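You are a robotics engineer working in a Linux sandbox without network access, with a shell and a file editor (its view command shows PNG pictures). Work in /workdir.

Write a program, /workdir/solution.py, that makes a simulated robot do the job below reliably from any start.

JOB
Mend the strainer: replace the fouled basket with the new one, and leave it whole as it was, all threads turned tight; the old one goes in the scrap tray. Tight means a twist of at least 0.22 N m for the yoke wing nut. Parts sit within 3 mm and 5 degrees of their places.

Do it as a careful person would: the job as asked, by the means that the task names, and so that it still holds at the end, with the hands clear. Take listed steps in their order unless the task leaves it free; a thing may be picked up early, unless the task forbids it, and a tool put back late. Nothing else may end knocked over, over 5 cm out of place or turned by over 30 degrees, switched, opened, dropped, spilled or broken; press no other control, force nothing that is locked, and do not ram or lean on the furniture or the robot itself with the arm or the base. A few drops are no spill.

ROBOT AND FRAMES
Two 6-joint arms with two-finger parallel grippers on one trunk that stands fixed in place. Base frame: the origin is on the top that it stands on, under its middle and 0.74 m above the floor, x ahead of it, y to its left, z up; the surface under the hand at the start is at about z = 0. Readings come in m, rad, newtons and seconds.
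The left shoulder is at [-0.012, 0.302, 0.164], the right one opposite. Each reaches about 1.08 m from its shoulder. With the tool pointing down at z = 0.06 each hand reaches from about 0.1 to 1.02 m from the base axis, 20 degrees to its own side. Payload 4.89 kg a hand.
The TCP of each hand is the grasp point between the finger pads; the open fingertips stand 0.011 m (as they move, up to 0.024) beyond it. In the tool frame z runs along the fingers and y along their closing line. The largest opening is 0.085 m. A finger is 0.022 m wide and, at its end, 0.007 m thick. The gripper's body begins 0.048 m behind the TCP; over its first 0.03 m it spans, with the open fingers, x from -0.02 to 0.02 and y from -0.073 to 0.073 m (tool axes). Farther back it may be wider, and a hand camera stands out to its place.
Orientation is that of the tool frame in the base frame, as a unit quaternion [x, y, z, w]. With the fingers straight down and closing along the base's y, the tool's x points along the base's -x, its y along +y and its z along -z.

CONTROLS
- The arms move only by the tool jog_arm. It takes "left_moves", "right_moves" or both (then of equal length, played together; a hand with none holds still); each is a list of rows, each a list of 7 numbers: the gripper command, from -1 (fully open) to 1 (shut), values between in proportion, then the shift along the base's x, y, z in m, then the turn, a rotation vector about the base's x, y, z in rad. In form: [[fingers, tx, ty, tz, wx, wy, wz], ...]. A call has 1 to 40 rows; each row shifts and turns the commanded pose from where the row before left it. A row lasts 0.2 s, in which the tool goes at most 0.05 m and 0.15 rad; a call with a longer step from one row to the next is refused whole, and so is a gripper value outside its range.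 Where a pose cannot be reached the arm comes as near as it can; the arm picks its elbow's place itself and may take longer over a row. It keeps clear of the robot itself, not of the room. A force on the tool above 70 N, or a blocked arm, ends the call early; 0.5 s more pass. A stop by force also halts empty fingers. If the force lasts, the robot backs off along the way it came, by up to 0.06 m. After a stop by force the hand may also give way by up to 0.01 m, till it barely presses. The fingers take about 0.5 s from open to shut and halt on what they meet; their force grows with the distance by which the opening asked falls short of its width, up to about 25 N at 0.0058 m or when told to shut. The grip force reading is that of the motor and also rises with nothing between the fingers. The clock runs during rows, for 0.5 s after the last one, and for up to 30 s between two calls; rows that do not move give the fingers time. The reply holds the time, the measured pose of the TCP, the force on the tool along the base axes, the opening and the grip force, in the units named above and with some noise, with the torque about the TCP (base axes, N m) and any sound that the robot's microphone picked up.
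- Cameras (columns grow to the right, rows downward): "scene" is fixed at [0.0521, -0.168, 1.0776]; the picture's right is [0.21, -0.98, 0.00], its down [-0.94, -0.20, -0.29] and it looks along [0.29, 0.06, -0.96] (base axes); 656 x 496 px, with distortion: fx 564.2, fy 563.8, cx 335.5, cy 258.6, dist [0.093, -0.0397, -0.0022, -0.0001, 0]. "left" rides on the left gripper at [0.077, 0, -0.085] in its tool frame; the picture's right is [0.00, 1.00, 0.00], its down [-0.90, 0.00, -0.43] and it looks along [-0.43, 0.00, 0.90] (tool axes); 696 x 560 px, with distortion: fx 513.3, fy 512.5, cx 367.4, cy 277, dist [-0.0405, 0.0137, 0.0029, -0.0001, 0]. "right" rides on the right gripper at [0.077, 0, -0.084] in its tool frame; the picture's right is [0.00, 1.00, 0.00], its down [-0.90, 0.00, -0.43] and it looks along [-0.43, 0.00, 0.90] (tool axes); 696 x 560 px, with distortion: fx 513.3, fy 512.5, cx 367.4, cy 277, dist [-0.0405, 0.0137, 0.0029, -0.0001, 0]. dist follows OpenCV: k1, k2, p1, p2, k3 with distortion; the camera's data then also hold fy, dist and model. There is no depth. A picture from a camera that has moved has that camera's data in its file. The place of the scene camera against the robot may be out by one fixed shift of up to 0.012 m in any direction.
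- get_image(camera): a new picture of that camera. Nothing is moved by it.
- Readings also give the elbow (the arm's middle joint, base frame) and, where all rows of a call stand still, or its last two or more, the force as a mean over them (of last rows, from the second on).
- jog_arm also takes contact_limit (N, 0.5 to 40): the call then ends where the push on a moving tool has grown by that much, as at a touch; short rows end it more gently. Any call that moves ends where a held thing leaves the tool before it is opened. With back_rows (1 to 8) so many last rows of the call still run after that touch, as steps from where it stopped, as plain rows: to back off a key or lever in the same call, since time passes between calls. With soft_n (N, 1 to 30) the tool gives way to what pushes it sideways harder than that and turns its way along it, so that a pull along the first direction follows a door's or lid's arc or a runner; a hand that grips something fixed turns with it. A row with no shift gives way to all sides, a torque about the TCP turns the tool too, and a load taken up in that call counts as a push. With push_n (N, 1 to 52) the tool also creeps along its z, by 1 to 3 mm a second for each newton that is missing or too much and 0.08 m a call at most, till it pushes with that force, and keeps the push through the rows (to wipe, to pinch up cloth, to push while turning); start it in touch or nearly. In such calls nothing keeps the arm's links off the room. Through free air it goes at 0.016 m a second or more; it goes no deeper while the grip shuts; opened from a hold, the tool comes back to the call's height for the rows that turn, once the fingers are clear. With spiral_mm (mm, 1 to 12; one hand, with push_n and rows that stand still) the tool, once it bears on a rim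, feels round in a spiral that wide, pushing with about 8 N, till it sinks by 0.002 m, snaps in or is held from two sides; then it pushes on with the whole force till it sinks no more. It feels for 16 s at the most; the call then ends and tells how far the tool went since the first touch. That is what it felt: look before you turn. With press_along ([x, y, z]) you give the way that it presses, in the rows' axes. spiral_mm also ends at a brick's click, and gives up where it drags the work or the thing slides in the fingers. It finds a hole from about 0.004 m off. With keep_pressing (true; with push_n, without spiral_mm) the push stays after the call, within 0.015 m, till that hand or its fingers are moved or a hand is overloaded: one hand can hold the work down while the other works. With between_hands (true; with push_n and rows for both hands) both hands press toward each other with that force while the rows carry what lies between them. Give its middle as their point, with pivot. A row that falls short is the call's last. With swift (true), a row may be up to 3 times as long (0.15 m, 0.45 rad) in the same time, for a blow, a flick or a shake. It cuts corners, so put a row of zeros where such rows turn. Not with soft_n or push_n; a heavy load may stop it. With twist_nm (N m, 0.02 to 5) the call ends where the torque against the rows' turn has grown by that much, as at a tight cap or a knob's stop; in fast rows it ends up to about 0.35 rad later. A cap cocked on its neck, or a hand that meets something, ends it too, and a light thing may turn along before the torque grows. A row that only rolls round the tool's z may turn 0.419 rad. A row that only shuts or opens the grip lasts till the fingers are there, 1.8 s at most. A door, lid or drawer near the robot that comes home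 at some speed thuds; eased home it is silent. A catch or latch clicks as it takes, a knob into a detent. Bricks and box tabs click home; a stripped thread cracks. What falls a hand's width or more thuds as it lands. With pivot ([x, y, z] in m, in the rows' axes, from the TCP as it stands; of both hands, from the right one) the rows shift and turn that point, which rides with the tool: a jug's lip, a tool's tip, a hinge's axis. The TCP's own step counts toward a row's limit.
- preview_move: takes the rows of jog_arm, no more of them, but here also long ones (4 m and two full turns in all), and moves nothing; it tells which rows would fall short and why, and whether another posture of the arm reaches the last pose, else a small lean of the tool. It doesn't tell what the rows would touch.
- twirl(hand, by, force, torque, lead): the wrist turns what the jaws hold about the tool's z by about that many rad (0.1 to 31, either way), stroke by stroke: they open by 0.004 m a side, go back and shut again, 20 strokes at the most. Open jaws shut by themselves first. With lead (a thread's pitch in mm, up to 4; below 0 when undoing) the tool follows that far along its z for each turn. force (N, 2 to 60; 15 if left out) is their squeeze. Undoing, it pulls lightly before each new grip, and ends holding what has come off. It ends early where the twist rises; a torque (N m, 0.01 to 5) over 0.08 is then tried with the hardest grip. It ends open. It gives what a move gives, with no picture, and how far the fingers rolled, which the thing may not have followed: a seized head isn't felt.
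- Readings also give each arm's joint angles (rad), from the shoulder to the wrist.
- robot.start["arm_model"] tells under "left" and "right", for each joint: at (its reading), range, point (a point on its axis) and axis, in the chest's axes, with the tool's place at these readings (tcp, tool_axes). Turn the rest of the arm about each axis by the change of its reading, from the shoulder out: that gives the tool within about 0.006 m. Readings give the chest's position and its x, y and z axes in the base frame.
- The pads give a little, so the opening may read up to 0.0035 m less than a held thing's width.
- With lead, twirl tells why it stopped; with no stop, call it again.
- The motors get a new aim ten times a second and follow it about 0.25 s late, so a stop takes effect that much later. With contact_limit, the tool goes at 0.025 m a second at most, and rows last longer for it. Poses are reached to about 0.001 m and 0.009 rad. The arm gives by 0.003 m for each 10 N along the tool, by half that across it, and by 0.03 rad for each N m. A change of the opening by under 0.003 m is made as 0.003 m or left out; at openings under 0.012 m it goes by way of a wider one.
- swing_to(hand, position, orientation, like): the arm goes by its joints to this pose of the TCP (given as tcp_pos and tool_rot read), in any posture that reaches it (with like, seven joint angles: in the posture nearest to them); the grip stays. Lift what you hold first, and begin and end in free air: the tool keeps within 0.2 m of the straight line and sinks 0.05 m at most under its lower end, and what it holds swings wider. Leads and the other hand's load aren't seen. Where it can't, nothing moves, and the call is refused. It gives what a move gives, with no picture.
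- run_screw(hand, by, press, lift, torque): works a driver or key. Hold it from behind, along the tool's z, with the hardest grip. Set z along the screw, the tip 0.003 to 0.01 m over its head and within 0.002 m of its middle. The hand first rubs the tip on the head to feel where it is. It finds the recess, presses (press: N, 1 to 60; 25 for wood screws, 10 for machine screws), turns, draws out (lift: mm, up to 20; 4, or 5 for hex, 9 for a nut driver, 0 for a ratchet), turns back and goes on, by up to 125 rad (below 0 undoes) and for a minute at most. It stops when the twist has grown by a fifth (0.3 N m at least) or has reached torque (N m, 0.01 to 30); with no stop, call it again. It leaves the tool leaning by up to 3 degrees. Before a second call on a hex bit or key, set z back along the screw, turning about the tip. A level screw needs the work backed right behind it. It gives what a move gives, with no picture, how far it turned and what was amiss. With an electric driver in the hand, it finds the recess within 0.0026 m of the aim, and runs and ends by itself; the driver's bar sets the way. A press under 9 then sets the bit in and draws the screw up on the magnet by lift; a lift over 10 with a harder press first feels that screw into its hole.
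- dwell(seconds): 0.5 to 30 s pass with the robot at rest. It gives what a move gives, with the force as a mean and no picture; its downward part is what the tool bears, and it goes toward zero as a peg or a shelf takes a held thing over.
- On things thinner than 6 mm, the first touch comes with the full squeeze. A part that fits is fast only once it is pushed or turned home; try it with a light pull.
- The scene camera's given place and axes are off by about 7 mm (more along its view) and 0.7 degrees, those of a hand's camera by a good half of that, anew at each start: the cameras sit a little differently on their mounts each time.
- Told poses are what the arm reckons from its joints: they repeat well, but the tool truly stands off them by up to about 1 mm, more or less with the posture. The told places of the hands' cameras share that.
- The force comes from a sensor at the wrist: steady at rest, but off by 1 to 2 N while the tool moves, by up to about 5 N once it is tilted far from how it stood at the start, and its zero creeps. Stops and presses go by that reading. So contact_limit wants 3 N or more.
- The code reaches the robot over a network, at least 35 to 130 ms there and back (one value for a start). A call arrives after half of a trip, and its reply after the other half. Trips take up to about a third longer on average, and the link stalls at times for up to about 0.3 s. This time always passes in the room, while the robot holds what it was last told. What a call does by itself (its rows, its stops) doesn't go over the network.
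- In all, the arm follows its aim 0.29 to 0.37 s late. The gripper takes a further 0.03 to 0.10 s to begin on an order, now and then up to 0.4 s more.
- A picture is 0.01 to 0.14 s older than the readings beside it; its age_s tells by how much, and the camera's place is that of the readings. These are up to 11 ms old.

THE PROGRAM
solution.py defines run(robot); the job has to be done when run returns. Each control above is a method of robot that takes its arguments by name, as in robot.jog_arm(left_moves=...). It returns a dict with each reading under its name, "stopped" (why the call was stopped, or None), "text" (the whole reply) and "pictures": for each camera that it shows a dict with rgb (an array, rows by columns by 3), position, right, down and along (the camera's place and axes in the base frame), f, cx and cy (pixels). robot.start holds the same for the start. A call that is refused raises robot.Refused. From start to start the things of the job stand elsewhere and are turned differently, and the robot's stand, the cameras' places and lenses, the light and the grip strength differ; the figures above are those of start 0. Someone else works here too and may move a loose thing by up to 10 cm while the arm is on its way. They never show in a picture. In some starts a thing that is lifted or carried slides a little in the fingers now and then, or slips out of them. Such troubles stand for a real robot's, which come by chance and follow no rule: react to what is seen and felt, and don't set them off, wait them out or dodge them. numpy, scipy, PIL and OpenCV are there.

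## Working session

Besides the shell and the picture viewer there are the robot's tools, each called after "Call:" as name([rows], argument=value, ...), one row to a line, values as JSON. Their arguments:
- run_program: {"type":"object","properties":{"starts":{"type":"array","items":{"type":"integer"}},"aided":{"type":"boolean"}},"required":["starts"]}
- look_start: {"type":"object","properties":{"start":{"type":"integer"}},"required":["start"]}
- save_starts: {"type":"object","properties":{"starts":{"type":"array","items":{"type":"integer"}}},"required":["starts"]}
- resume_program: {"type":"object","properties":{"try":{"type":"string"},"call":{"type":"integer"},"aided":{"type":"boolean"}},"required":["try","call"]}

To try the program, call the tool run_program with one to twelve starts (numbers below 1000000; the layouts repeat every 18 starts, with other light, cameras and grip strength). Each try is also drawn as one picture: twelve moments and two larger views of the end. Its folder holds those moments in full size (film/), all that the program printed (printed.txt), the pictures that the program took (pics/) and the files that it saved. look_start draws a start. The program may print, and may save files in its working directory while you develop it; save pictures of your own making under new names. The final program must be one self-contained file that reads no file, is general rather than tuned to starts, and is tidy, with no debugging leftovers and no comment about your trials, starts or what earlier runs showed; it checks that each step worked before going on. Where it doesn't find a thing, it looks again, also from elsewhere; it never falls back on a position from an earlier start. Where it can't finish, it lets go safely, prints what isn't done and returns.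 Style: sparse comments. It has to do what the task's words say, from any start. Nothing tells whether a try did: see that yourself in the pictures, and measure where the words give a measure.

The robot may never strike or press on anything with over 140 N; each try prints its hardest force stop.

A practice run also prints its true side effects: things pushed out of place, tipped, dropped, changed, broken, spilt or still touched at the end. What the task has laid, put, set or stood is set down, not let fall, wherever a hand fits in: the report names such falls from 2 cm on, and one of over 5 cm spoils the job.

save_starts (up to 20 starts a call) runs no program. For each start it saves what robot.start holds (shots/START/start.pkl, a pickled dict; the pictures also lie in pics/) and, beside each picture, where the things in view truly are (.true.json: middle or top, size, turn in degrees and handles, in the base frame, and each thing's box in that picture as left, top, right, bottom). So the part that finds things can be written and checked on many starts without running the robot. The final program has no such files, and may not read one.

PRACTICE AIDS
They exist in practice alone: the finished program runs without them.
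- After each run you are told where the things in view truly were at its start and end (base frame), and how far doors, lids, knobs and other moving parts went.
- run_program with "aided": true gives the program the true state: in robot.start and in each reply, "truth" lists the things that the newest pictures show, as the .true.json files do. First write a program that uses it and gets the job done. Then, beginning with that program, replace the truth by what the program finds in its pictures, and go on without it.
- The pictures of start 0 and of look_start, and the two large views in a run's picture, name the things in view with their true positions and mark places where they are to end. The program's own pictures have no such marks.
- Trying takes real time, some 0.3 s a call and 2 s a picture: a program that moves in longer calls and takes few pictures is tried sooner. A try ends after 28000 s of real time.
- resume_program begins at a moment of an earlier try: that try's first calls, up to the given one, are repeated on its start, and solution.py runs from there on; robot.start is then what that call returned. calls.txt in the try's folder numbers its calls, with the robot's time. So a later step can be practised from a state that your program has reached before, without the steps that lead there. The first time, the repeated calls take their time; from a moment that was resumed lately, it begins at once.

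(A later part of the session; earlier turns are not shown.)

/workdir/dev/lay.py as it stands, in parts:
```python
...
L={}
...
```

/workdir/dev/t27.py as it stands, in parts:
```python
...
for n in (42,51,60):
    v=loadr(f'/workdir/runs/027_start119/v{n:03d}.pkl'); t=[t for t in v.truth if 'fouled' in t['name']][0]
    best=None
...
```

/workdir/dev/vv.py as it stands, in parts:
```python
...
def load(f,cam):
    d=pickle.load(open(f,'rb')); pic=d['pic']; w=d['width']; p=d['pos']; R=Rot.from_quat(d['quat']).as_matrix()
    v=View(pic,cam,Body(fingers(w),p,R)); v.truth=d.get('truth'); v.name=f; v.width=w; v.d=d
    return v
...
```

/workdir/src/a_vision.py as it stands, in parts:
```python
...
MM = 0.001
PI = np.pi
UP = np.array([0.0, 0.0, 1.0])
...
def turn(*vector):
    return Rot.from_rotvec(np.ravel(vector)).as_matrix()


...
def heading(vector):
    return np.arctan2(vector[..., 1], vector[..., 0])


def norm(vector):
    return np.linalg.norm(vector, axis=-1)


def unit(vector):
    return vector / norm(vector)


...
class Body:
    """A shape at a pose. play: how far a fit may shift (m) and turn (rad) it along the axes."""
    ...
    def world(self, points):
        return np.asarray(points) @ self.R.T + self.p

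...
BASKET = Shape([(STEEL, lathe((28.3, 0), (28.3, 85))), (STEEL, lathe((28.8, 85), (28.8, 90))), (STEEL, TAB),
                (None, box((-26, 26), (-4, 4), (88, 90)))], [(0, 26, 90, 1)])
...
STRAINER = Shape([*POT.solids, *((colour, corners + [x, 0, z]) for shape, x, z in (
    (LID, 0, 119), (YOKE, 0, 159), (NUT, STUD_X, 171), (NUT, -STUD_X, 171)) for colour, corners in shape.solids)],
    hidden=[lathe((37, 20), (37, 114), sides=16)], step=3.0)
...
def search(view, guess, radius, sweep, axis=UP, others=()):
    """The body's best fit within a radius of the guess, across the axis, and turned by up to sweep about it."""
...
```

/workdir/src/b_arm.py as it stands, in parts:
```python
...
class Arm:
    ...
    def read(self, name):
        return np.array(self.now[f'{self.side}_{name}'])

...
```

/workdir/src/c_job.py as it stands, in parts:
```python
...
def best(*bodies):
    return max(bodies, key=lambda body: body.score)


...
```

View /workdir/pics/a.png

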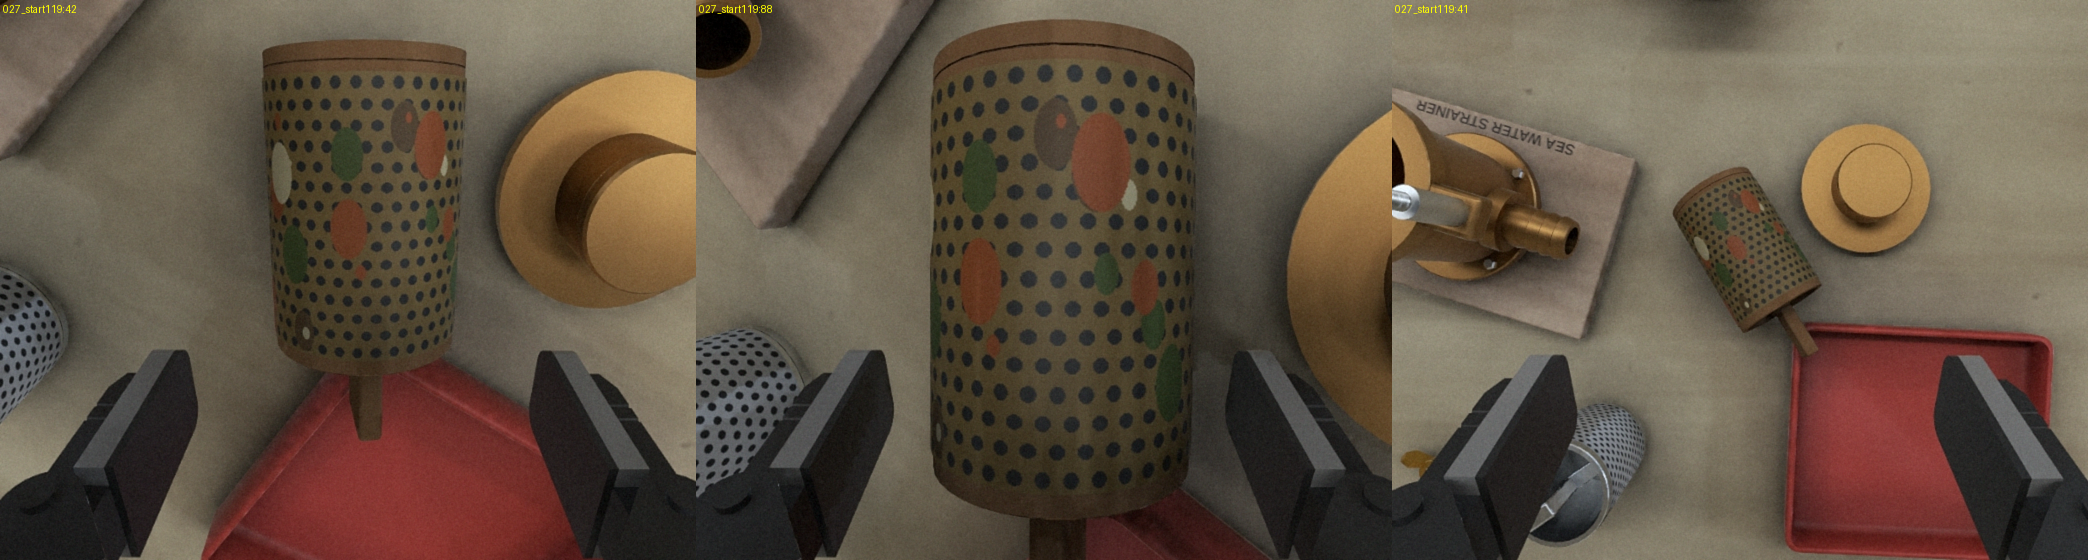

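```bash
cd /workdir && sed -n 1,16p runs/027_start118/log.txt | cut -c1-260; sed -n 150,176p runs/027_start118/log.txt | cut -c1-260; cd dev; cat > /tmp/t.py <<'E'
import pickle, numpy as np, glob
# every view in which the new basket stands tilted
for d0 in sorted(glob.glob('/workdir/runs/02[1-7]_*')):
    out=[]; first=None
    for f in sorted(glob.glob(d0+'/v0[0-2]*.pkl')):
        d=pickle.load(open(f,'rb'))
        for t in d['truth'] or []:
            if 'new' in t['name'] and 'centre' in t:
                first=first or t['centre']
                if t.get('tilt') or np.linalg.norm(np.subtract(t['centre'],first))>0.002: out.append((f[-7:-4],t['centre'],t.get('tilt')))
    if first:
        o=np.array(first[:2])-[0.06,-0.42]
        print(d0[-12:],first,'r %.3f h %.2f'%(np.linalg.norm(o),np.arctan2(o[1],o[0])),out[:2])
E
python3 /tmp/t.py
```

```text
[   0.0 c0] PLAN [11, 5, 7, 4]
   left [-0.2509, 0.7791, 0.4506] [-2.573, -0.052, 0.0, 1.353, 1.3, 1.569, -2.571] [0.0821, 0.4139, 0.588] None []
   2 t8.6 n3 g-1.0 d[  0.    0.2 -83.5] w[ 0.1 -0.1  0. ]  -> p[ 301.7 -365.5  339.8] F[-0.2 -0.2  0.3] M0.02 w85.2 j -0.35 -0.35  
[   8.6 c2] == step 1 survey
[   8.6 c2] >> survey
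   3 t11.4 n10 g-1.0 d[ 11.6 245.9   1.1] w[-2.  25.5  0.4]  -> p[ 313.  -120.1  340.8] F[-1.2 -0.5 -0.1] M-0.04 w85.2 j 0.41 0.37  
[  11.4 c4] look 1
   5 t28.8 n8 g-1.0 d[  0.  280.    0.1] w[-0.   0.  -0.1]  -> p[312.9 160.2 341.2] F[-1.  -0.3 -0.1] M-0.03 w85.2 j 0.82 0.77  
[  28.8 c6] look 2
   7 t32.4 n13 g-1.0 d[  10.1 -500.    -0.1] w[-0.   0.  -0.1]  -> p[ 322.7 -340.2  341.5] F[-0.7  0.1  0.3] M-0.01 w85.2 j -0.15 -0.14  
[  32.4 c8] look 3
   9 t34.5 n6 g-1.0 d[  22.6 -179.8   -0.2] w[0.  0.  0.1]  -> p[ 344.8 -521.1  341.1] F[-1.   0.  -0.1] M-0.02 w85.2 j -0.59 -0.54  
[  34.5 c10] look 4
   11 t39.6 n21 g-1.0 d[-137.   350.4  -31.1] w[-25.5 -25.4 -95.6]  -> p[ 207.8 -170.5  311.2] F[-0.1 -0.2 -0.1] M-0.01 w85.2 j 0.56 2.30  
[  39.6 c12] look 5
   13 t43.4 n14 g-1.0 d[-23.  -16.1 -60.6] w[ 0. -0. 90.]  -> p[ 185.4 -186.3  249.7] F[0.  0.1 0.3] M0.00 w85.2 j 0.55 0.73  
[ 279.5 c111]   pot [ 191. -164.    0.] y-63.2 t0.0 s0.56/1330  | err [ 0. -0. -0.] a-0 tilt0 studs [('[ 0.  -0.1]', 0.47), ('[-0.1  0. ]', 0.5)]
[ 279.5 c111]   see yoke True [ 191.3 -163.7  159. ] y-63.1 t0.0 s0.71/1179  | err [ 0.3  0.3 -0.1] a-0 tilt0
   112 t280.9 n2 g-0.1 d[ 0.2  0.9 -0.2] w[0.  0.  0.1]  -> p[ 191.1 -163.1  220.3] F[ 0.4 -0.1  0.2] M0.01 w44.9 j 0.62 -1.42  
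   113 t283.5 n9 g-0.1 d[  0.   -0.1 -35. ] w[0.  0.  0.1] [('contact_limit', 5)] -> p[ 191.2 -163.4  185.2] F[ 0.4 -0.4 -0.2] M0.01 w44.9 j 0.62 -1.42  
[ 283.5 c114] look 20
[ 283.5 c114]   pot [ 191.2 -164.     0. ] y-63.2 t0.0 s0.56/1387  | err [ 0.2  0.  -0. ] a-0 tilt0 studs [('[ 0. -0.]', 0.57), ('[-0.1 -0.1]', 0.42)]
[ 283.5 c114]   see yoke True [ 191.4 -163.5  159. ] y-63.1 t0.0 s0.69/1378  | err [ 0.4  0.5 -0.1] a-0 tilt0
   115 t284.9 n2 g-0.1 d[ 0.1  0.2 -0. ] w[ 0.  0. -0.]  -> p[ 191.3 -163.4  185.3] F[ 0.2 -0.2  0.1] M0.02 w44.9 j 0.62 -1.42  
   116 t286.1 n1 g1.0 d[0. 0. 0.] w[0. 0. 0.]  -> p[ 191.3 -163.4  185.3] F[ 0.1 -0.2  0.5] M0.06 w22.0 j 0.62 -1.42  
[ 286.1 c116] >> lift yoke
   117 t288.9 n10 g1.0 d[ 0.  0. 37.] w[0. 0. 0.] [('contact_limit', 9)] -> p[ 191.5 -163.2  222.1] F[ 0.2 -0.1 -3.1] M-0.01 w22.0 j 0.62 -1.42  
[ 288.9 c118]   place [ 370. -460.    0.] y146.7 t0.0 s0.00/0 room 0.084922485 lean 0 least -0.63
   119 t294.1 n19 g0.2 d[ 110.7 -183.6   21.8] w[   0.    -0.  -101.3]  -> p[ 301.9 -347.1  243.5] F[0.1 0.1 0.2] M-0.02 w34.5 j -0.27 -0.54  
[ 294.1 c119] DROP yoke [ 301.9 -347.1  243.5] from pot 0.21398017828726867
   120 t296.9 n8 g-1.0 d[0. 0. 0.] w[0. 0. 0.]  -> p[ 301.8 -347.1  243.4] F[0.  0.2 0.2] M-0.01 w85.2 j -0.27 -0.54  
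[ 296.9 c120] >> recover
   121 t297.9 n1 g-1.0 d[0. 0. 0.] w[0. 0. 0.]  -> p[ 301.8 -347.1  243.4] F[0.  0.1 0.2] M-0.02 w85.2 j -0.27 -0.54  
   122 t300.7 n10 g-1.0 d[-0.2 -0.1 39.3] w[0.2 0.  0. ] [('contact_limit', 12)] -> p[ 302.  -347.1  282.2] F[ 0.1 -0.1 -0.5] M-0.01 w85.2 j -0.27 -0.54  
[ 300.7 c122] >> find yoke
   123 t303.1 n8 g-1.0 d[-77.4 183.3  57.6] w[ -4.7  25.5 -14.7]  -> p[ 224.6 -163.9  340.7] F[-0.3 -0.3 -0.4] M-0.04 w85.2 j 0.39 0.36  
[ 303.1 c124] look 21
[ 303.1 c124]   pot [ 190.6 -163.9    0. ] y-63.2 t0.0 s0.61/1167  | err [-0.4  0.1 -0. ] a-0 tilt0 studs [('[ 0.4 -0. ]', 0.34), ('[ 0.2 -0. ]', 0.39)]
   125 t305.3 n6 g-1.0 d[ 110.4 -183.1    0.2] w[ 0.  0. -0.]  -> p[ 335.3 -347.1  339.8] F[-1.   0.  -0.1] M0.00 w85.2 j -0.17 -0.15  
[ 305.3 c126] look 22
[ 305.3 c126]   hunt [('[ 237.  -319.6   14.4]', 0, 0.8), ('[ 437.  -387.1   11.8]', 90, 0.72), ('[ 240.5 -322.4   28.9]', 25, 0.63)]
   127 t338.3 n17 g-1.0 d[-55.   27.5 -90.4] w[ 24.3 -25.5 107.8]  -> p[ 280.6 -319.7  249.7] F[0.5 0.  0. ] M0.01 w85.2 j -0.15 -2.10  
[ 338.3 c128] look 23
/021_start54 [0.276, -0.208, 0.061] r 0.303 h 0.78 []
/021_start56 [0.183, -0.471, 0.061] r 0.133 h -0.39 []
/021_start57 [0.167, -0.358, 0.061] r 0.124 h 0.53 []
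/021_start59 [0.341, -0.486, 0.061] r 0.289 h -0.23 []
/021_start60 [0.272, -0.334, 0.061] r 0.229 h 0.39 [('024', [0.265, -0.332, 0.061], 0), ('025', [0.265, -0.332, 0.061], 0)]
/021_start61 [0.26, -0.342, 0.061] r 0.215 h 0.37 []
/021_start62 [0.325, -0.236, 0.061] r 0.323 h 0.61 []
/021_start64 [0.193, -0.351, 0.061] r 0.150 h 0.48 [('004', [0.194, -0.353, 0.061], 2)]
/021_start65 [0.366, -0.075, 0.061] r 0.461 h 0.85 []
/021_start66 [0.295, -0.362, 0.061] r 0.242 h 0.24 []
/021_start69 [0.274, -0.349, 0.061] r 0.225 h 0.32 [('023', [0.275, -0.351, 0.061], 0), ('024', [0.275, -0.351, 0.061], 0)]
/021_start71 [0.2, -0.307, 0.061] r 0.180 h 0.68 [('004', [0.204, -0.309, 0.063], 4)]
/022_start72 [0.276, -0.208, 0.061] r 0.303 h 0.78 []
/022_start73 [0.257, -0.354, 0.061] r 0.208 h 0.32 []
/022_start74 [0.183, -0.471, 0.061] r 0.133 h -0.39 []
/022_start75 [0.167, -0.358, 0.061] r 0.124 h 0.53 []
/022_start76 [0.441, -0.199, 0.061] r 0.440 h 0.53 []
/022_start77 [0.341, -0.486, 0.061] r 0.289 h -0.23 []
/022_start78 [0.272, -0.334, 0.061] r 0.229 h 0.39 []
/022_start79 [0.26, -0.342, 0.061] r 0.215 h 0.37 []
/022_start80 [0.325, -0.236, 0.061] r 0.323 h 0.61 []
/022_start82 [0.193, -0.351, 0.061] r 0.150 h 0.48 [('004', [0.196, -0.354, 0.062], 4), ('011', [0.198, -0.357, 0.063], 6)]
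/022_start84 [0.295, -0.362, 0.061] r 0.242 h 0.24 []
/022_start89 [0.2, -0.307, 0.061] r 0.180 h 0.68 [('004', [0.201, -0.307, 0.061], 1)]
/023_start74 [0.183, -0.471, 0.061] r 0.133 h -0.39 []
025_start101 [0.366, -0.075, 0.061] r 0.461 h 0.85 []
025_start105 [0.274, -0.349, 0.061] r 0.225 h 0.32 []
/025_start90 [0.276, -0.208, 0.061] r 0.303 h 0.78 []
/025_start91 [0.257, -0.354, 0.061] r 0.208 h 0.32 []
/025_start92 [0.183, -0.471, 0.061] r 0.133 h -0.39 []
/025_start93 [0.167, -0.358, 0.061] r 0.124 h 0.53 [('004', [0.176, -0.37, 0.063], 4), ('005', [0.176, -0.365, 0.061], 0)]
/025_start94 [0.441, -0.199, 0.061] r 0.440 h 0.53 []
/025_start95 [0.341, -0.486, 0.061] r 0.289 h -0.23 [('026', [0.336, -0.531, 0.061], 0), ('027', [0.336, -0.531, 0.061], 0)]
/025_start96 [0.272, -0.334, 0.061] r 0.229 h 0.39 []
/025_start97 [0.26, -0.342, 0.061] r 0.215 h 0.37 []
/025_start98 [0.325, -0.236, 0.061] r 0.323 h 0.61 []
/025_start99 [0.285, -0.414, 0.061] r 0.225 h 0.03 []
027_start108 [0.276, -0.208, 0.061] r 0.303 h 0.78 []
027_start109 [0.257, -0.354, 0.061] r 0.208 h 0.32 []
027_start110 [0.183, -0.471, 0.061] r 0.133 h -0.39 []
027_start111 [0.167, -0.358, 0.061] r 0.124 h 0.53 []
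027_start112 [0.441, -0.199, 0.061] r 0.440 h 0.53 [('019', [0.448, -0.208, 0.061], 0), ('020', [0.448, -0.208, 0.061], 0)]
027_start113 [0.341, -0.486, 0.061] r 0.289 h -0.23 []
027_start114 [0.272, -0.334, 0.061] r 0.229 h 0.39 []
027_start115 [0.26, -0.342, 0.061] r 0.215 h 0.37 []
027_start116 [0.325, -0.236, 0.061] r 0.323 h 0.61 []
027_start117 [0.285, -0.414, 0.061] r 0.225 h 0.03 []
027_start118 [0.193, -0.351, 0.061] r 0.150 h 0.48 [('004', [0.199, -0.358, 0.064], 8), ('021', [0.162, -0.35, 0.061], 0)]
027_start119 [0.366, -0.075, 0.061] r 0.461 h 0.85 []
```

```bash
cd /workdir/dev; cat > /tmp/t.py <<'E'
import pickle, numpy as np, glob, re
from vv import *
base=np.array([0.06,-0.42])
for d0 in sorted(glob.glob('/workdir/runs/02[1-7]_*')):
    log=open(d0+'/log.txt').read().split('\n'); js={}; j=None; mins=9
    for l in log:
        m=re.search(r' j (\S+) (\S+)',l)
        if m and l.startswith('   '): j=float(m[1])
        m=re.search(r'\] look (\d+)',l)
        if m: js[int(m[1])]=j
    first=None; best=None
    for n in sorted(js):
        try: d=pickle.load(open(d0+f'/v{n:03d}.pkl','rb'))
        except: continue
        for t in d['truth'] or []:
            if 'new' in t['name'] and 'centre' in t and n<60:
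                if not t.get('tilt'): first=t
                if first is None: continue
                c=np.array(first['centre']); 
                if np.linalg.norm(c[:2]-base)>0.24 or c[2]>0.07: continue
                b=Body(BASKET,[*c[:2],0],turn(0,0,np.radians(first['yaw'])))
                if t.get('tilt'):
                    if t['tilt']>20: continue
                    u=np.r_[np.subtract(t['centre'],c)[:2],0]
                    if norm(u)<1e-4: u=turn(0,0,js[n])[:,0]
                    u=unit(u); S=turn(np.cross(UP,u)*np.radians(t['tilt']))
                    b=Body(BASKET,np.array(t['centre'])-S@[0,0,0.0604],S@b.R)
                q=(b.corners-np.r_[base,0.164])@turn(0,0,js[n])
                rad=np.hypot(q[:,0],q[:,2]); k=rad.argmin()
                if t.get('tilt'): print(d0[-12:],n,'TILT',t['tilt'],js[n],q[k]*1000,round(rad[k]*1000), 'tcp',d['pos'])
                elif best is None or rad[k]<best[0]: best=(rad[k],n,js[n],q[k]*1000)
    if best and best[0]<0.11: print(d0[-12:],'   free',round(best[0]*1000),best[1:])
E
PYTHONPATH= OMP_NUM_THREADS=1 python3 -c "
import sys; sys.path.insert(0,'.'); exec(open('/tmp/t.py').read())"
```

```text
Traceback (most recent call last):
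  File "<string>", line 2, in <module>
    import sys; sys.path.insert(0,'.'); exec(open('/tmp/t.py').read())
                                        ~~~~^^^^^^^^^^^^^^^^^^^^^^^^^^
  File "<string>", line 2, in <module>
    import sys; sys.path.insert(0,'.'); exec(open('/tmp/t.py').read())
    ^^^^^^^^^^^^^^^^
  File "/workdir/dev/vv.py", line 3, in <module>
    from a_vision import *
  File "/workdir/src/a_vision.py", line 9, in <module>
    import cv2
ModuleNotFoundError: No module named 'cv2'
```

```bash
cd /workdir/dev; cp /tmp/t.py t28.py; OMP_NUM_THREADS=1 python3 t28.py
```

```text
/021_start56    free 58 (25, 0.84, array([  38.1338, -113.544 ,  -43.3   ]))
/021_start57    free 105 (26, 1.01, array([ 96.154 , -60.1193, -43.3   ]))
/021_start60    free 104 (4, -0.7, array([ 94.2043, 197.3786, -43.3   ]))
/021_start61    free 103 (4, -0.7, array([ 93.9819, 178.2243, -43.3   ]))
/021_start64 4 TILT 2 -0.5 [ 74.1719 125.2985 -42.2941] 85 tcp [ 0.3531 -0.484   0.3415]
/021_start71 4 TILT 4 -0.46 [ 72.2916 156.6553 -40.0327] 83 tcp [ 0.3547 -0.4702  0.3414]
/022_start73    free 83 (26, -0.83, array([ 70.8336, 188.4863, -43.3   ]))
/022_start74    free 43 (11, 1.18, array([   1.3123, -146.5461,  -43.3   ]))
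/022_start75    free 96 (31, 1.16, array([ 86.0902, -73.8133, -43.3   ]))
/022_start78    free 95 (43, -0.75, array([ 84.2217, 201.8402, -43.3   ]))
/022_start79    free 81 (21, -0.84, array([ 68.1924, 189.5951, -43.3   ]))
/022_start82 4 TILT 4 -0.52 [ 76.2161 126.9409 -40.9062] 86 tcp [ 0.3511 -0.4934  0.3414]
/022_start82 11 TILT 6 -0.56 [ 76.2956 127.3733 -39.6299] 86 tcp [ 0.3708 -0.4553  0.2371]
/022_start82 12 TILT 6 -0.56 [ 74.8762 127.5687 -39.6334] 85 tcp [ 0.3698 -0.4558  0.0812]
/022_start82 13 TILT 5 -0.56 [ 74.8764 129.0165 -39.7542] 85 tcp [ 0.3697 -0.4557  0.0634]
/022_start82 26 TILT 8 -0.6 [ 76.0175 129.3302 -38.4194] 85 tcp [ 0.4309 -0.5108  0.2491]
/022_start82 27 TILT 7 -0.59 [ 74.8565 129.0274 -38.5167] 84 tcp [ 0.4301 -0.5102  0.0921]
/022_start82 28 TILT 7 -0.59 [ 74.8565 129.0274 -38.5167] 84 tcp [ 0.43   -0.5101  0.0766]
/022_start89 4 TILT 1 -0.41 [ 73.2206 154.1322 -42.4742] 85 tcp [ 0.3568 -0.4494  0.3413]
025_start105    free 93 (26, -0.82, array([ 82.2298, 198.4656, -43.3   ]))
/025_start91    free 80 (26, -0.85, array([ 67.05  , 189.8652, -43.3   ]))
/025_start92    free 55 (51, 0.87, array([  34.7109, -114.6368,  -43.3   ]))
/025_start93 4 TILT 4 -0.58 [ 69.1367  91.2271 -40.8576] 80 tcp [ 0.347  -0.5155  0.3407]
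/025_start93    free 97 (3, -0.15, array([ 87.1825,  67.5714, -43.3   ]))
/025_start96    free 70 (26, -0.89, array([ 55.2323, 211.618 , -43.3   ]))
/025_start97    free 103 (4, -0.7, array([ 93.9819, 178.2243, -43.3   ]))Traceback (most recent call last):
  File "/workdir/dev/t28.py", line 5, in <module>
    log=open(d0+'/log.txt').read().split('\n'); js={}; j=None; mins=9
        ~~~~^^^^^^^^^^^^^^^
FileNotFoundError: [Errno 2] No such file or directory: '/workdir/runs/026_start93/log.txt'
```

```bash
cd /workdir/dev; cat t26.py; cat lay.py | head -30; python3 -c "
import pickle; L=pickle.load(open('layouts.pkl','rb')); print(type(L), len(L)); print(L[0] if isinstance(L,list) else list(L.items())[0])"
```

```text
# offline grasp coverage for random dropped poses
from vv import *
import types
exec(''.join(open(f'/workdir/src/{n}.py').read() for n in ('b_arm','c_job')))
st=pickle.load(open('/workdir/shots/0/start.pkl','rb'))
np.set_printoptions(precision=0)
def job(f):
    s=pickle.load(open(f,'rb')); j=Job(types.SimpleNamespace(start=st)); dec=lambda o:o and Body(globals()[o[1]],*o[2:])
    j.pot=dec(s['pot']); j.tray=dec(s['tray']); j.bare=s['bare']; j.clutter=[Body(Shape(hidden=[c]),np.zeros(3)) for c in s['clutter']]
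    j.place_pot(j.pot); j.wall=min([b.corners[:,0].min()+0.26 for b in j.clutter],default=.55)
    for p,(b,se) in zip(j.parts,s['parts']): p.body,p.seated=dec(b),se
    j.arm.reaches=lambda p,R,b: norm(wrist(p,R)[:2]-j.arm.base)>0.2 and norm(wrist(p,R)[:2])>0.15 and j.arm.swing(wrist(p,R))<1.3
    return j
if __name__=='__main__':
  rng=np.random.default_rng(0)
  C={0:('state03',[(0,0),(90,0),(122,0),(180,0)]),2:('state05',[(0,0),(90,0)]),3:('state06',[(0,0),(128,0),(180,0)]),5:('state07',[(90,0)])}
  for k in map(int,sys.argv[1]):
    name,poses=C[k]
    for pose in poses:
        out=[];t0=time.time()
        for f in sorted(glob.glob(f'/workdir/runs/022_*/{name}.pk')):
            for _ in range(6):
                j=job(f); part=j.parts[k]; part.seated=False
                while True:
                    a=rng.uniform(0,2*PI); spot=j.pot.p+np.array([np.cos(a),np.sin(a),0])*rng.uniform(0.05,0.25)
                    b=Body(part.shape,np.zeros(3),turn(0,0,rng.uniform(0,7))@Rot.from_euler('XZ',pose,degrees=True).as_matrix()).resting(spot)
                    if (j.pot.gaps(np.c_[b.corners[:,:2],np.full(len(b.corners),MM)])<0).any(): b=b.moved(UP*0.012)
                    part.lost=True
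                    if j.gaps(b.world(part.shape.skin)).min()>-0.0005 and norm(spot[:2]-j.arm.base)>0.11 and spot[0]>0.03: break
                part.lost=False; part.body=b
                try:
                    p,R=j.choose_grasp(part,lambda p,R:0); r=f"g{part.grips.index(part.grip)}"
                    j.held=part; j.in_hand=((b.p-p)@R,R.T@b.R)
                    try:
                        pl=j.choose_place(j.free_spots(),[0] if j.held_squarely() else [PI] if part.grip.axis==ROUGH else [0,0.35,0.75,1.57,2,PI]); r+='S' if j.held_squarely() else f"t{np.degrees(pl.tilt):.0f}"
                    except Trouble: r+='NOPLACE'
                except Trouble: r=f"NONE{j.pot.local(b.middle)[:2]*1000}"
                out.append(r)
        print(part.name,pose,f'{time.time()-t0:.0f}s',len(out),{x:out.count(x) for x in sorted(set(out))},flush=True)
import json,glob,numpy as np,pickle
L={}
for s in range(18):
    T={}
    for f in glob.glob(f'/workdir/shots/{s}/pics/*.true.json'):
        t=json.load(open(f)); t=t if isinstance(t,list) else t['things']
        for x in t:
            if 'centre' in x: T[x['name']]=x
    for d in glob.glob('/workdir/runs/01[123]_start*'):
        if int(d.split('start')[1])%18==s:
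            for f in glob.glob(d+'/v*.pkl'):
                for x in pickle.load(open(f,'rb'))['truth']:
                    if 'centre' in x: T[x['name']]=x
    L[s]=T
    p=T['strainer pot']; c=np.array(p['centre'][:2]); y=np.radians(p['yaw']); B=np.array([.06,-.42])
    st=[c+k*.058*np.array([np.cos(y),np.sin(y)]) for k in(1,-1)]
    def pol(q): q=np.array(q[:2])-B; return f'{np.hypot(*q):.3f}@{np.degrees(np.arctan2(q[1],q[0])):4.0f}'
    g=lambda n:(T[n]['centre'][:2],T[n]['yaw']) if n in T else None
    b=T.get('new basket')
    print(s,'pot',c,p['yaw'],'studs',[pol(q) for q in st],'pole %.2f'%min(np.hypot(*q) for q in st),'| basket',g('new basket'),b and pol(b['centre']),b and '%.2f'%np.hypot(*(c-b['centre'][:2])),'| tray',g('scrap tray'),'| leaf',g('leaflet'))
pickle.dump(L,open('layouts.pkl','wb'))
<class 'dict'> 18
(0, {'strainer pot': {'name': 'strainer pot', 'centre': [0.425, -0.201, 0.094], 'size': [0.2, 0.13, 0.188], 'yaw': -85.0, 'tilt': 0, 'foot_top_z': [0.0, 0.188], 'box': [-6, -20, 257, 153]}, 'new basket': {'name': 'new basket', 'centre': [0.276, -0.208, 0.061], 'size': [0.058, 0.058, 0.121], 'yaw': -121.0, 'tilt': 0, 'foot_top_z': [0.0, 0.121]}, 'strainer lid': {'name': 'strainer lid', 'centre': [0.425, -0.201, 0.139], 'size': [0.088, 0.088, 0.04], 'yaw': -85.0, 'tilt': 0, 'foot_top_z': [0.119, 0.159], 'box': [0, 12, 133, 146]}, 'clamp yoke': {'name': 'clamp yoke', 'centre': [0.425, -0.201, 0.165], 'size': [0.144, 0.022, 0.012], 'yaw': -85.0, 'tilt': 0, 'foot_top_z': [0.159, 0.171], 'box': [-5, 57, 154, 110]}, 'yoke wing nut': {'name': 'yoke wing nut', 'centre': [0.43, -0.259, 0.183], 'size': [0.042, 0.018, 0.023], 'yaw': -85.0, 'tilt': 0, 'foot_top_z': [0.171, 0.194]}, 'leaflet': {'name': 'leaflet', 'centre': [0.648, -0.175, 0.133], 'size': [0.42, 0.193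, 0.265], 'yaw': -89.0, 'tilt': 0, 'foot_top_z': [0.0, 0.265], 'box': [-6, 200, 401, 523]}})
```

```bash
cd /workdir/dev; cat > t29.py <<'E'
from vv import *
L=pickle.load(open('layouts.pkl','rb')); base=np.array([.06,-.42])
def old(points):
    out = points[:, :2] - base
    half = np.sqrt(np.maximum(0.062 ** 2 - (points[:, 2] - 0.164) ** 2, 0))
    near = (half > 0) & (norm(out) < 0.218)
    angles = heading(out) + np.arcsin(half / np.maximum(norm(out), 0.062)) - PI / 2 + 0.06
    return max(angles[near], default=-PI)
def new(points,rad=0.09):
    out = points[:, :2] - base; r=norm(out)
    girth = np.sqrt(np.maximum(rad ** 2 - (points[:, 2] - 0.164) ** 2, 0))
    along = np.sqrt(np.clip(r**2-girth**2,1e-6,0.1333**2))
    near = (girth > 0) & (r < 0.1333+girth)
    angles = heading(out) + np.arccos(np.clip((r**2+along**2-girth**2)/(2*r*along),-1,1)) - PI / 2
    return max(angles[near], default=-PI)
def swing(c):
    out=np.array(c[:2])-base; return heading(out)-np.arcsin(0.1333/max(norm(out),0.1333))
for s,T in L.items():
    B=lambda n,sh:Body(sh,[*T[n]['centre'][:2],0],turn(0,0,np.radians(T[n]['yaw'])))
    p=B('strainer pot',STRAINER); b=B('new basket',BASKET) if 'new basket' in T else None
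    t=T.get('scrap tray')
    print(s,'pot old %.2f new %.2f %.2f'%(old(p.corners),new(p.corners,0.085),new(p.corners)), b and 'basket old %.2f new %.2f'%(old(b.corners),new(b.corners)), '| need basket', b and round(swing(b.p),2),'tray',t and round(swing(t['centre']),2),'pot',[round(swing(p.world([x,0,0])),2) for x in (.058,-.058)], 'r %.3f'%(b and norm(b.p[:2]-base) or 0))
E
OMP_NUM_THREADS=1 python3 t29.py
```

```text
0 pot old -3.14 new -3.14 -3.14 basket old -3.14 new -3.14 | need basket 0.32 tray None pot [np.float64(0.07), np.float64(0.36)] r 0.303
1 pot old -3.14 new -3.14 -3.14 basket old -0.91 new -0.92 | need basket -0.37 tray 1.12 pot [np.float64(0.38), np.float64(0.73)] r 0.208
2 pot old -0.36 new -0.53 -0.46 basket old -1.48 new -1.21 | need basket -1.96 tray 0.84 pot [np.float64(0.18), np.float64(0.43)] r 0.133
3 pot old -3.14 new -3.14 -0.27 basket old -0.59 new -0.26 | need basket -1.05 tray 1.15 pot [np.float64(0.63), np.float64(0.92)] r 0.124
4 pot old -3.14 new -3.14 -3.14 basket old -3.14 new -3.14 | need basket 0.22 tray 0.97 pot [np.float64(0.38), np.float64(0.67)] r 0.440
5 pot old -3.14 new -3.14 -3.14 basket old -3.14 new -3.14 | need basket -0.71 tray 1.09 pot [np.float64(0.59), np.float64(0.66)] r 0.289
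6 pot old -3.14 new -3.14 -3.14 basket old -0.91 new -3.14 | need basket -0.24 tray 1.04 pot [np.float64(0.4), np.float64(0.8)] r 0.229
7 pot old -3.14 new -3.14 -3.14 basket old -0.90 new -0.94 | need basket -0.3 tray 1.01 pot [np.float64(1.14), np.float64(0.81)] r 0.215
8 pot old 0.02 new -0.08 -0.03 basket old -3.14 new -3.14 | need basket 0.18 tray 0.86 pot [np.float64(0.56), np.float64(0.9)] r 0.323
9 pot old -3.14 new -3.14 -3.14 basket old -1.32 new -3.14 | need basket -0.61 tray 1.01 pot [np.float64(0.28), np.float64(0.57)] r 0.225
10 pot old -3.14 new -3.14 -3.14 basket old -0.64 new -0.43 | need basket -0.62 tray 1.02 pot [np.float64(0.37), np.float64(0.82)] r 0.150
11 pot old -0.24 new -3.14 -0.40 basket old -3.14 new -3.14 | need basket 0.55 tray 0.87 pot [np.float64(0.41), np.float64(0.7)] r 0.461
12 pot old 0.11 new -0.02 0.04 basket old -3.14 new -3.14 | need basket -0.34 tray 0.92 pot [np.float64(0.61), np.float64(0.52)] r 0.242
13 pot old -3.14 new -3.14 -3.14 basket old -3.14 new -3.14 | need basket -0.16 tray 0.8 pot [np.float64(0.44), np.float64(0.74)] r 0.345
14 pot old -3.14 new -3.14 -3.14 basket old -3.14 new -3.14 | need basket 0.17 tray 1.04 pot [np.float64(0.87), np.float64(0.93)] r 0.272
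15 pot old -3.14 new -3.14 -3.14 basket old -0.94 new -1.22 | need basket -0.31 tray 1.28 pot [np.float64(0.77), np.float64(0.97)] r 0.225
16 pot old -3.14 new -3.14 -3.14 basket old -3.14 new -3.14 | need basket -0.16 tray 0.97 pot [np.float64(0.44), np.float64(0.69)] r 0.318
17 pot old -3.14 new -3.14 -3.14 basket old -0.52 new -0.37 | need basket -0.16 tray 0.88 pot [np.float64(0.37), np.float64(0.68)] r 0.180
```

```bash
cd /workdir/dev; cat > t30.py <<'E'
from vv import *
seen={}
for d0 in sorted(glob.glob('/workdir/runs/02[257]_*')):
    s=int(d0.split('start')[1])%18
    try: st=pickle.load(open(d0+'/state02.pk','rb'))
    except: continue
    wall=min([c[:,0].min()*MM+0.26 for c in st['clutter']],default=0.55)
    T=seen.setdefault(s,{}); T['wall']=round(wall,2)
    for f in glob.glob(d0+'/v00[1-4].pkl')+glob.glob(d0+'/v02*.pkl'):
        for t in pickle.load(open(f,'rb'))['truth'] or []:
            if not any(k in t['name'] for k in ('basket','nut','yoke','lid','pot','tray')): T[t['name']]=(t.get('centre') or t.get('middle') or t.get('top'),t.get('size'))
for s in sorted(seen): print(s,seen[s])
E
OMP_NUM_THREADS=1 python3 t30.py; grep -n "leant on" ../runs/027_start115/log.txt | cut -c1-330
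```

```text
0 {'wall': 0.55, 'leaflet': ([0.648, -0.175, 0.133], [0.42, 0.193, 0.265])}
1 {'wall': np.float64(0.66), 'leaflet': ([0.531, -0.145, 0.133], [0.42, 0.193, 0.265]), 'acetone bottle': ([0.622, -0.7, 0.11], [0.08, 0.08, 0.22])}
2 {'wall': np.float64(0.66), 'leaflet': ([0.5, -0.285, 0.133], [0.42, 0.193, 0.265])}
3 {'wall': np.float64(0.56), 'leaflet': ([0.421, -0.096, 0.133], [0.42, 0.193, 0.265]), 'acetone bottle': ([0.472, -0.7, 0.11], [0.08, 0.08, 0.22])}
4 {'wall': 0.55, 'leaflet': ([0.643, -0.138, 0.133], [0.42, 0.193, 0.265]), 'acetone bottle': ([0.672, -0.7, 0.11], [0.08, 0.08, 0.22])}
5 {'wall': 0.55, 'leaflet': ([0.629, -0.055, 0.133], [0.42, 0.193, 0.265])}
6 {'wall': np.float64(0.66), 'leaflet': ([0.532, -0.018, 0.133], [0.42, 0.193, 0.265])}
7 {'wall': np.float64(0.6), 'leaflet': ([0.455, -0.235, 0.133], [0.42, 0.193, 0.265]), 'acetone bottle': ([0.522, -0.75, 0.11], [0.08, 0.08, 0.22])}
8 {'wall': np.float64(0.75), 'leaflet': ([0.592, -0.084, 0.133], [0.42, 0.193, 0.265])}
9 {'wall': np.float64(0.76), 'leaflet': ([0.614, -0.091, 0.133], [0.42, 0.193, 0.265])}
10 {'wall': np.float64(0.6), 'leaflet': ([0.474, -0.181, 0.133], [0.42, 0.193, 0.265]), 'acetone bottle': ([0.572, -0.75, 0.11], [0.08, 0.08, 0.22])}
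11 {'wall': np.float64(0.76), 'leaflet': ([0.598, -0.156, 0.133], [0.42, 0.193, 0.265])}
12 {'wall': np.float64(0.68), 'leaflet': ([0.514, -0.064, 0.133], [0.42, 0.193, 0.265])}
15 {'wall': np.float64(0.55), 'leaflet': ([0.398, -0.066, 0.133], [0.42, 0.193, 0.265]), 'acetone bottle': ([0.572, -0.7, 0.11], [0.08, 0.08, 0.22])}
17 {'wall': np.float64(0.74), 'leaflet': ([0.607, -0.201, 0.133], [0.42, 0.193, 0.265])}
599:   409 t967.5 n5 g1.0 d[   0.     0.  -158.2] w[0.  0.  0.1]  -> p[ 313.6 -524.2  122.5] F[-1.8  2.  -1.8] M0.04 w40.8 j -0.85 -0.01 stopped in row 5 (right hand): the arm was blocked; the commanded pose is now the measured ['the right wrist leant on something, up to 41 N', 'stops so far: 1']
602:   410 t970.3 n11 g1.0 d[ 26.5 -27.6  11.8] w[0. 0. 0.] [('contact_limit', 12)] -> p[ 339.4 -551.8  135. ] F[-2.4  2.1 -2.2] M0.00 w40.8 j -0.85 -0.01  ['the right wrist leant on something, up to 6 N', 'stops so far: 1']
606:   414 t975.7 n20 g1.0 d[-32.1  24.7  99.9] w[  0.   -0.2 -30.1]  -> p[ 307.8 -526.8  234. ] F[-2.3  1.1 -1.1] M-0.30 w40.8 j -1.13 0.07  ['the right wrist leant on something, up to 4 N', 'stops so far: 1']
```

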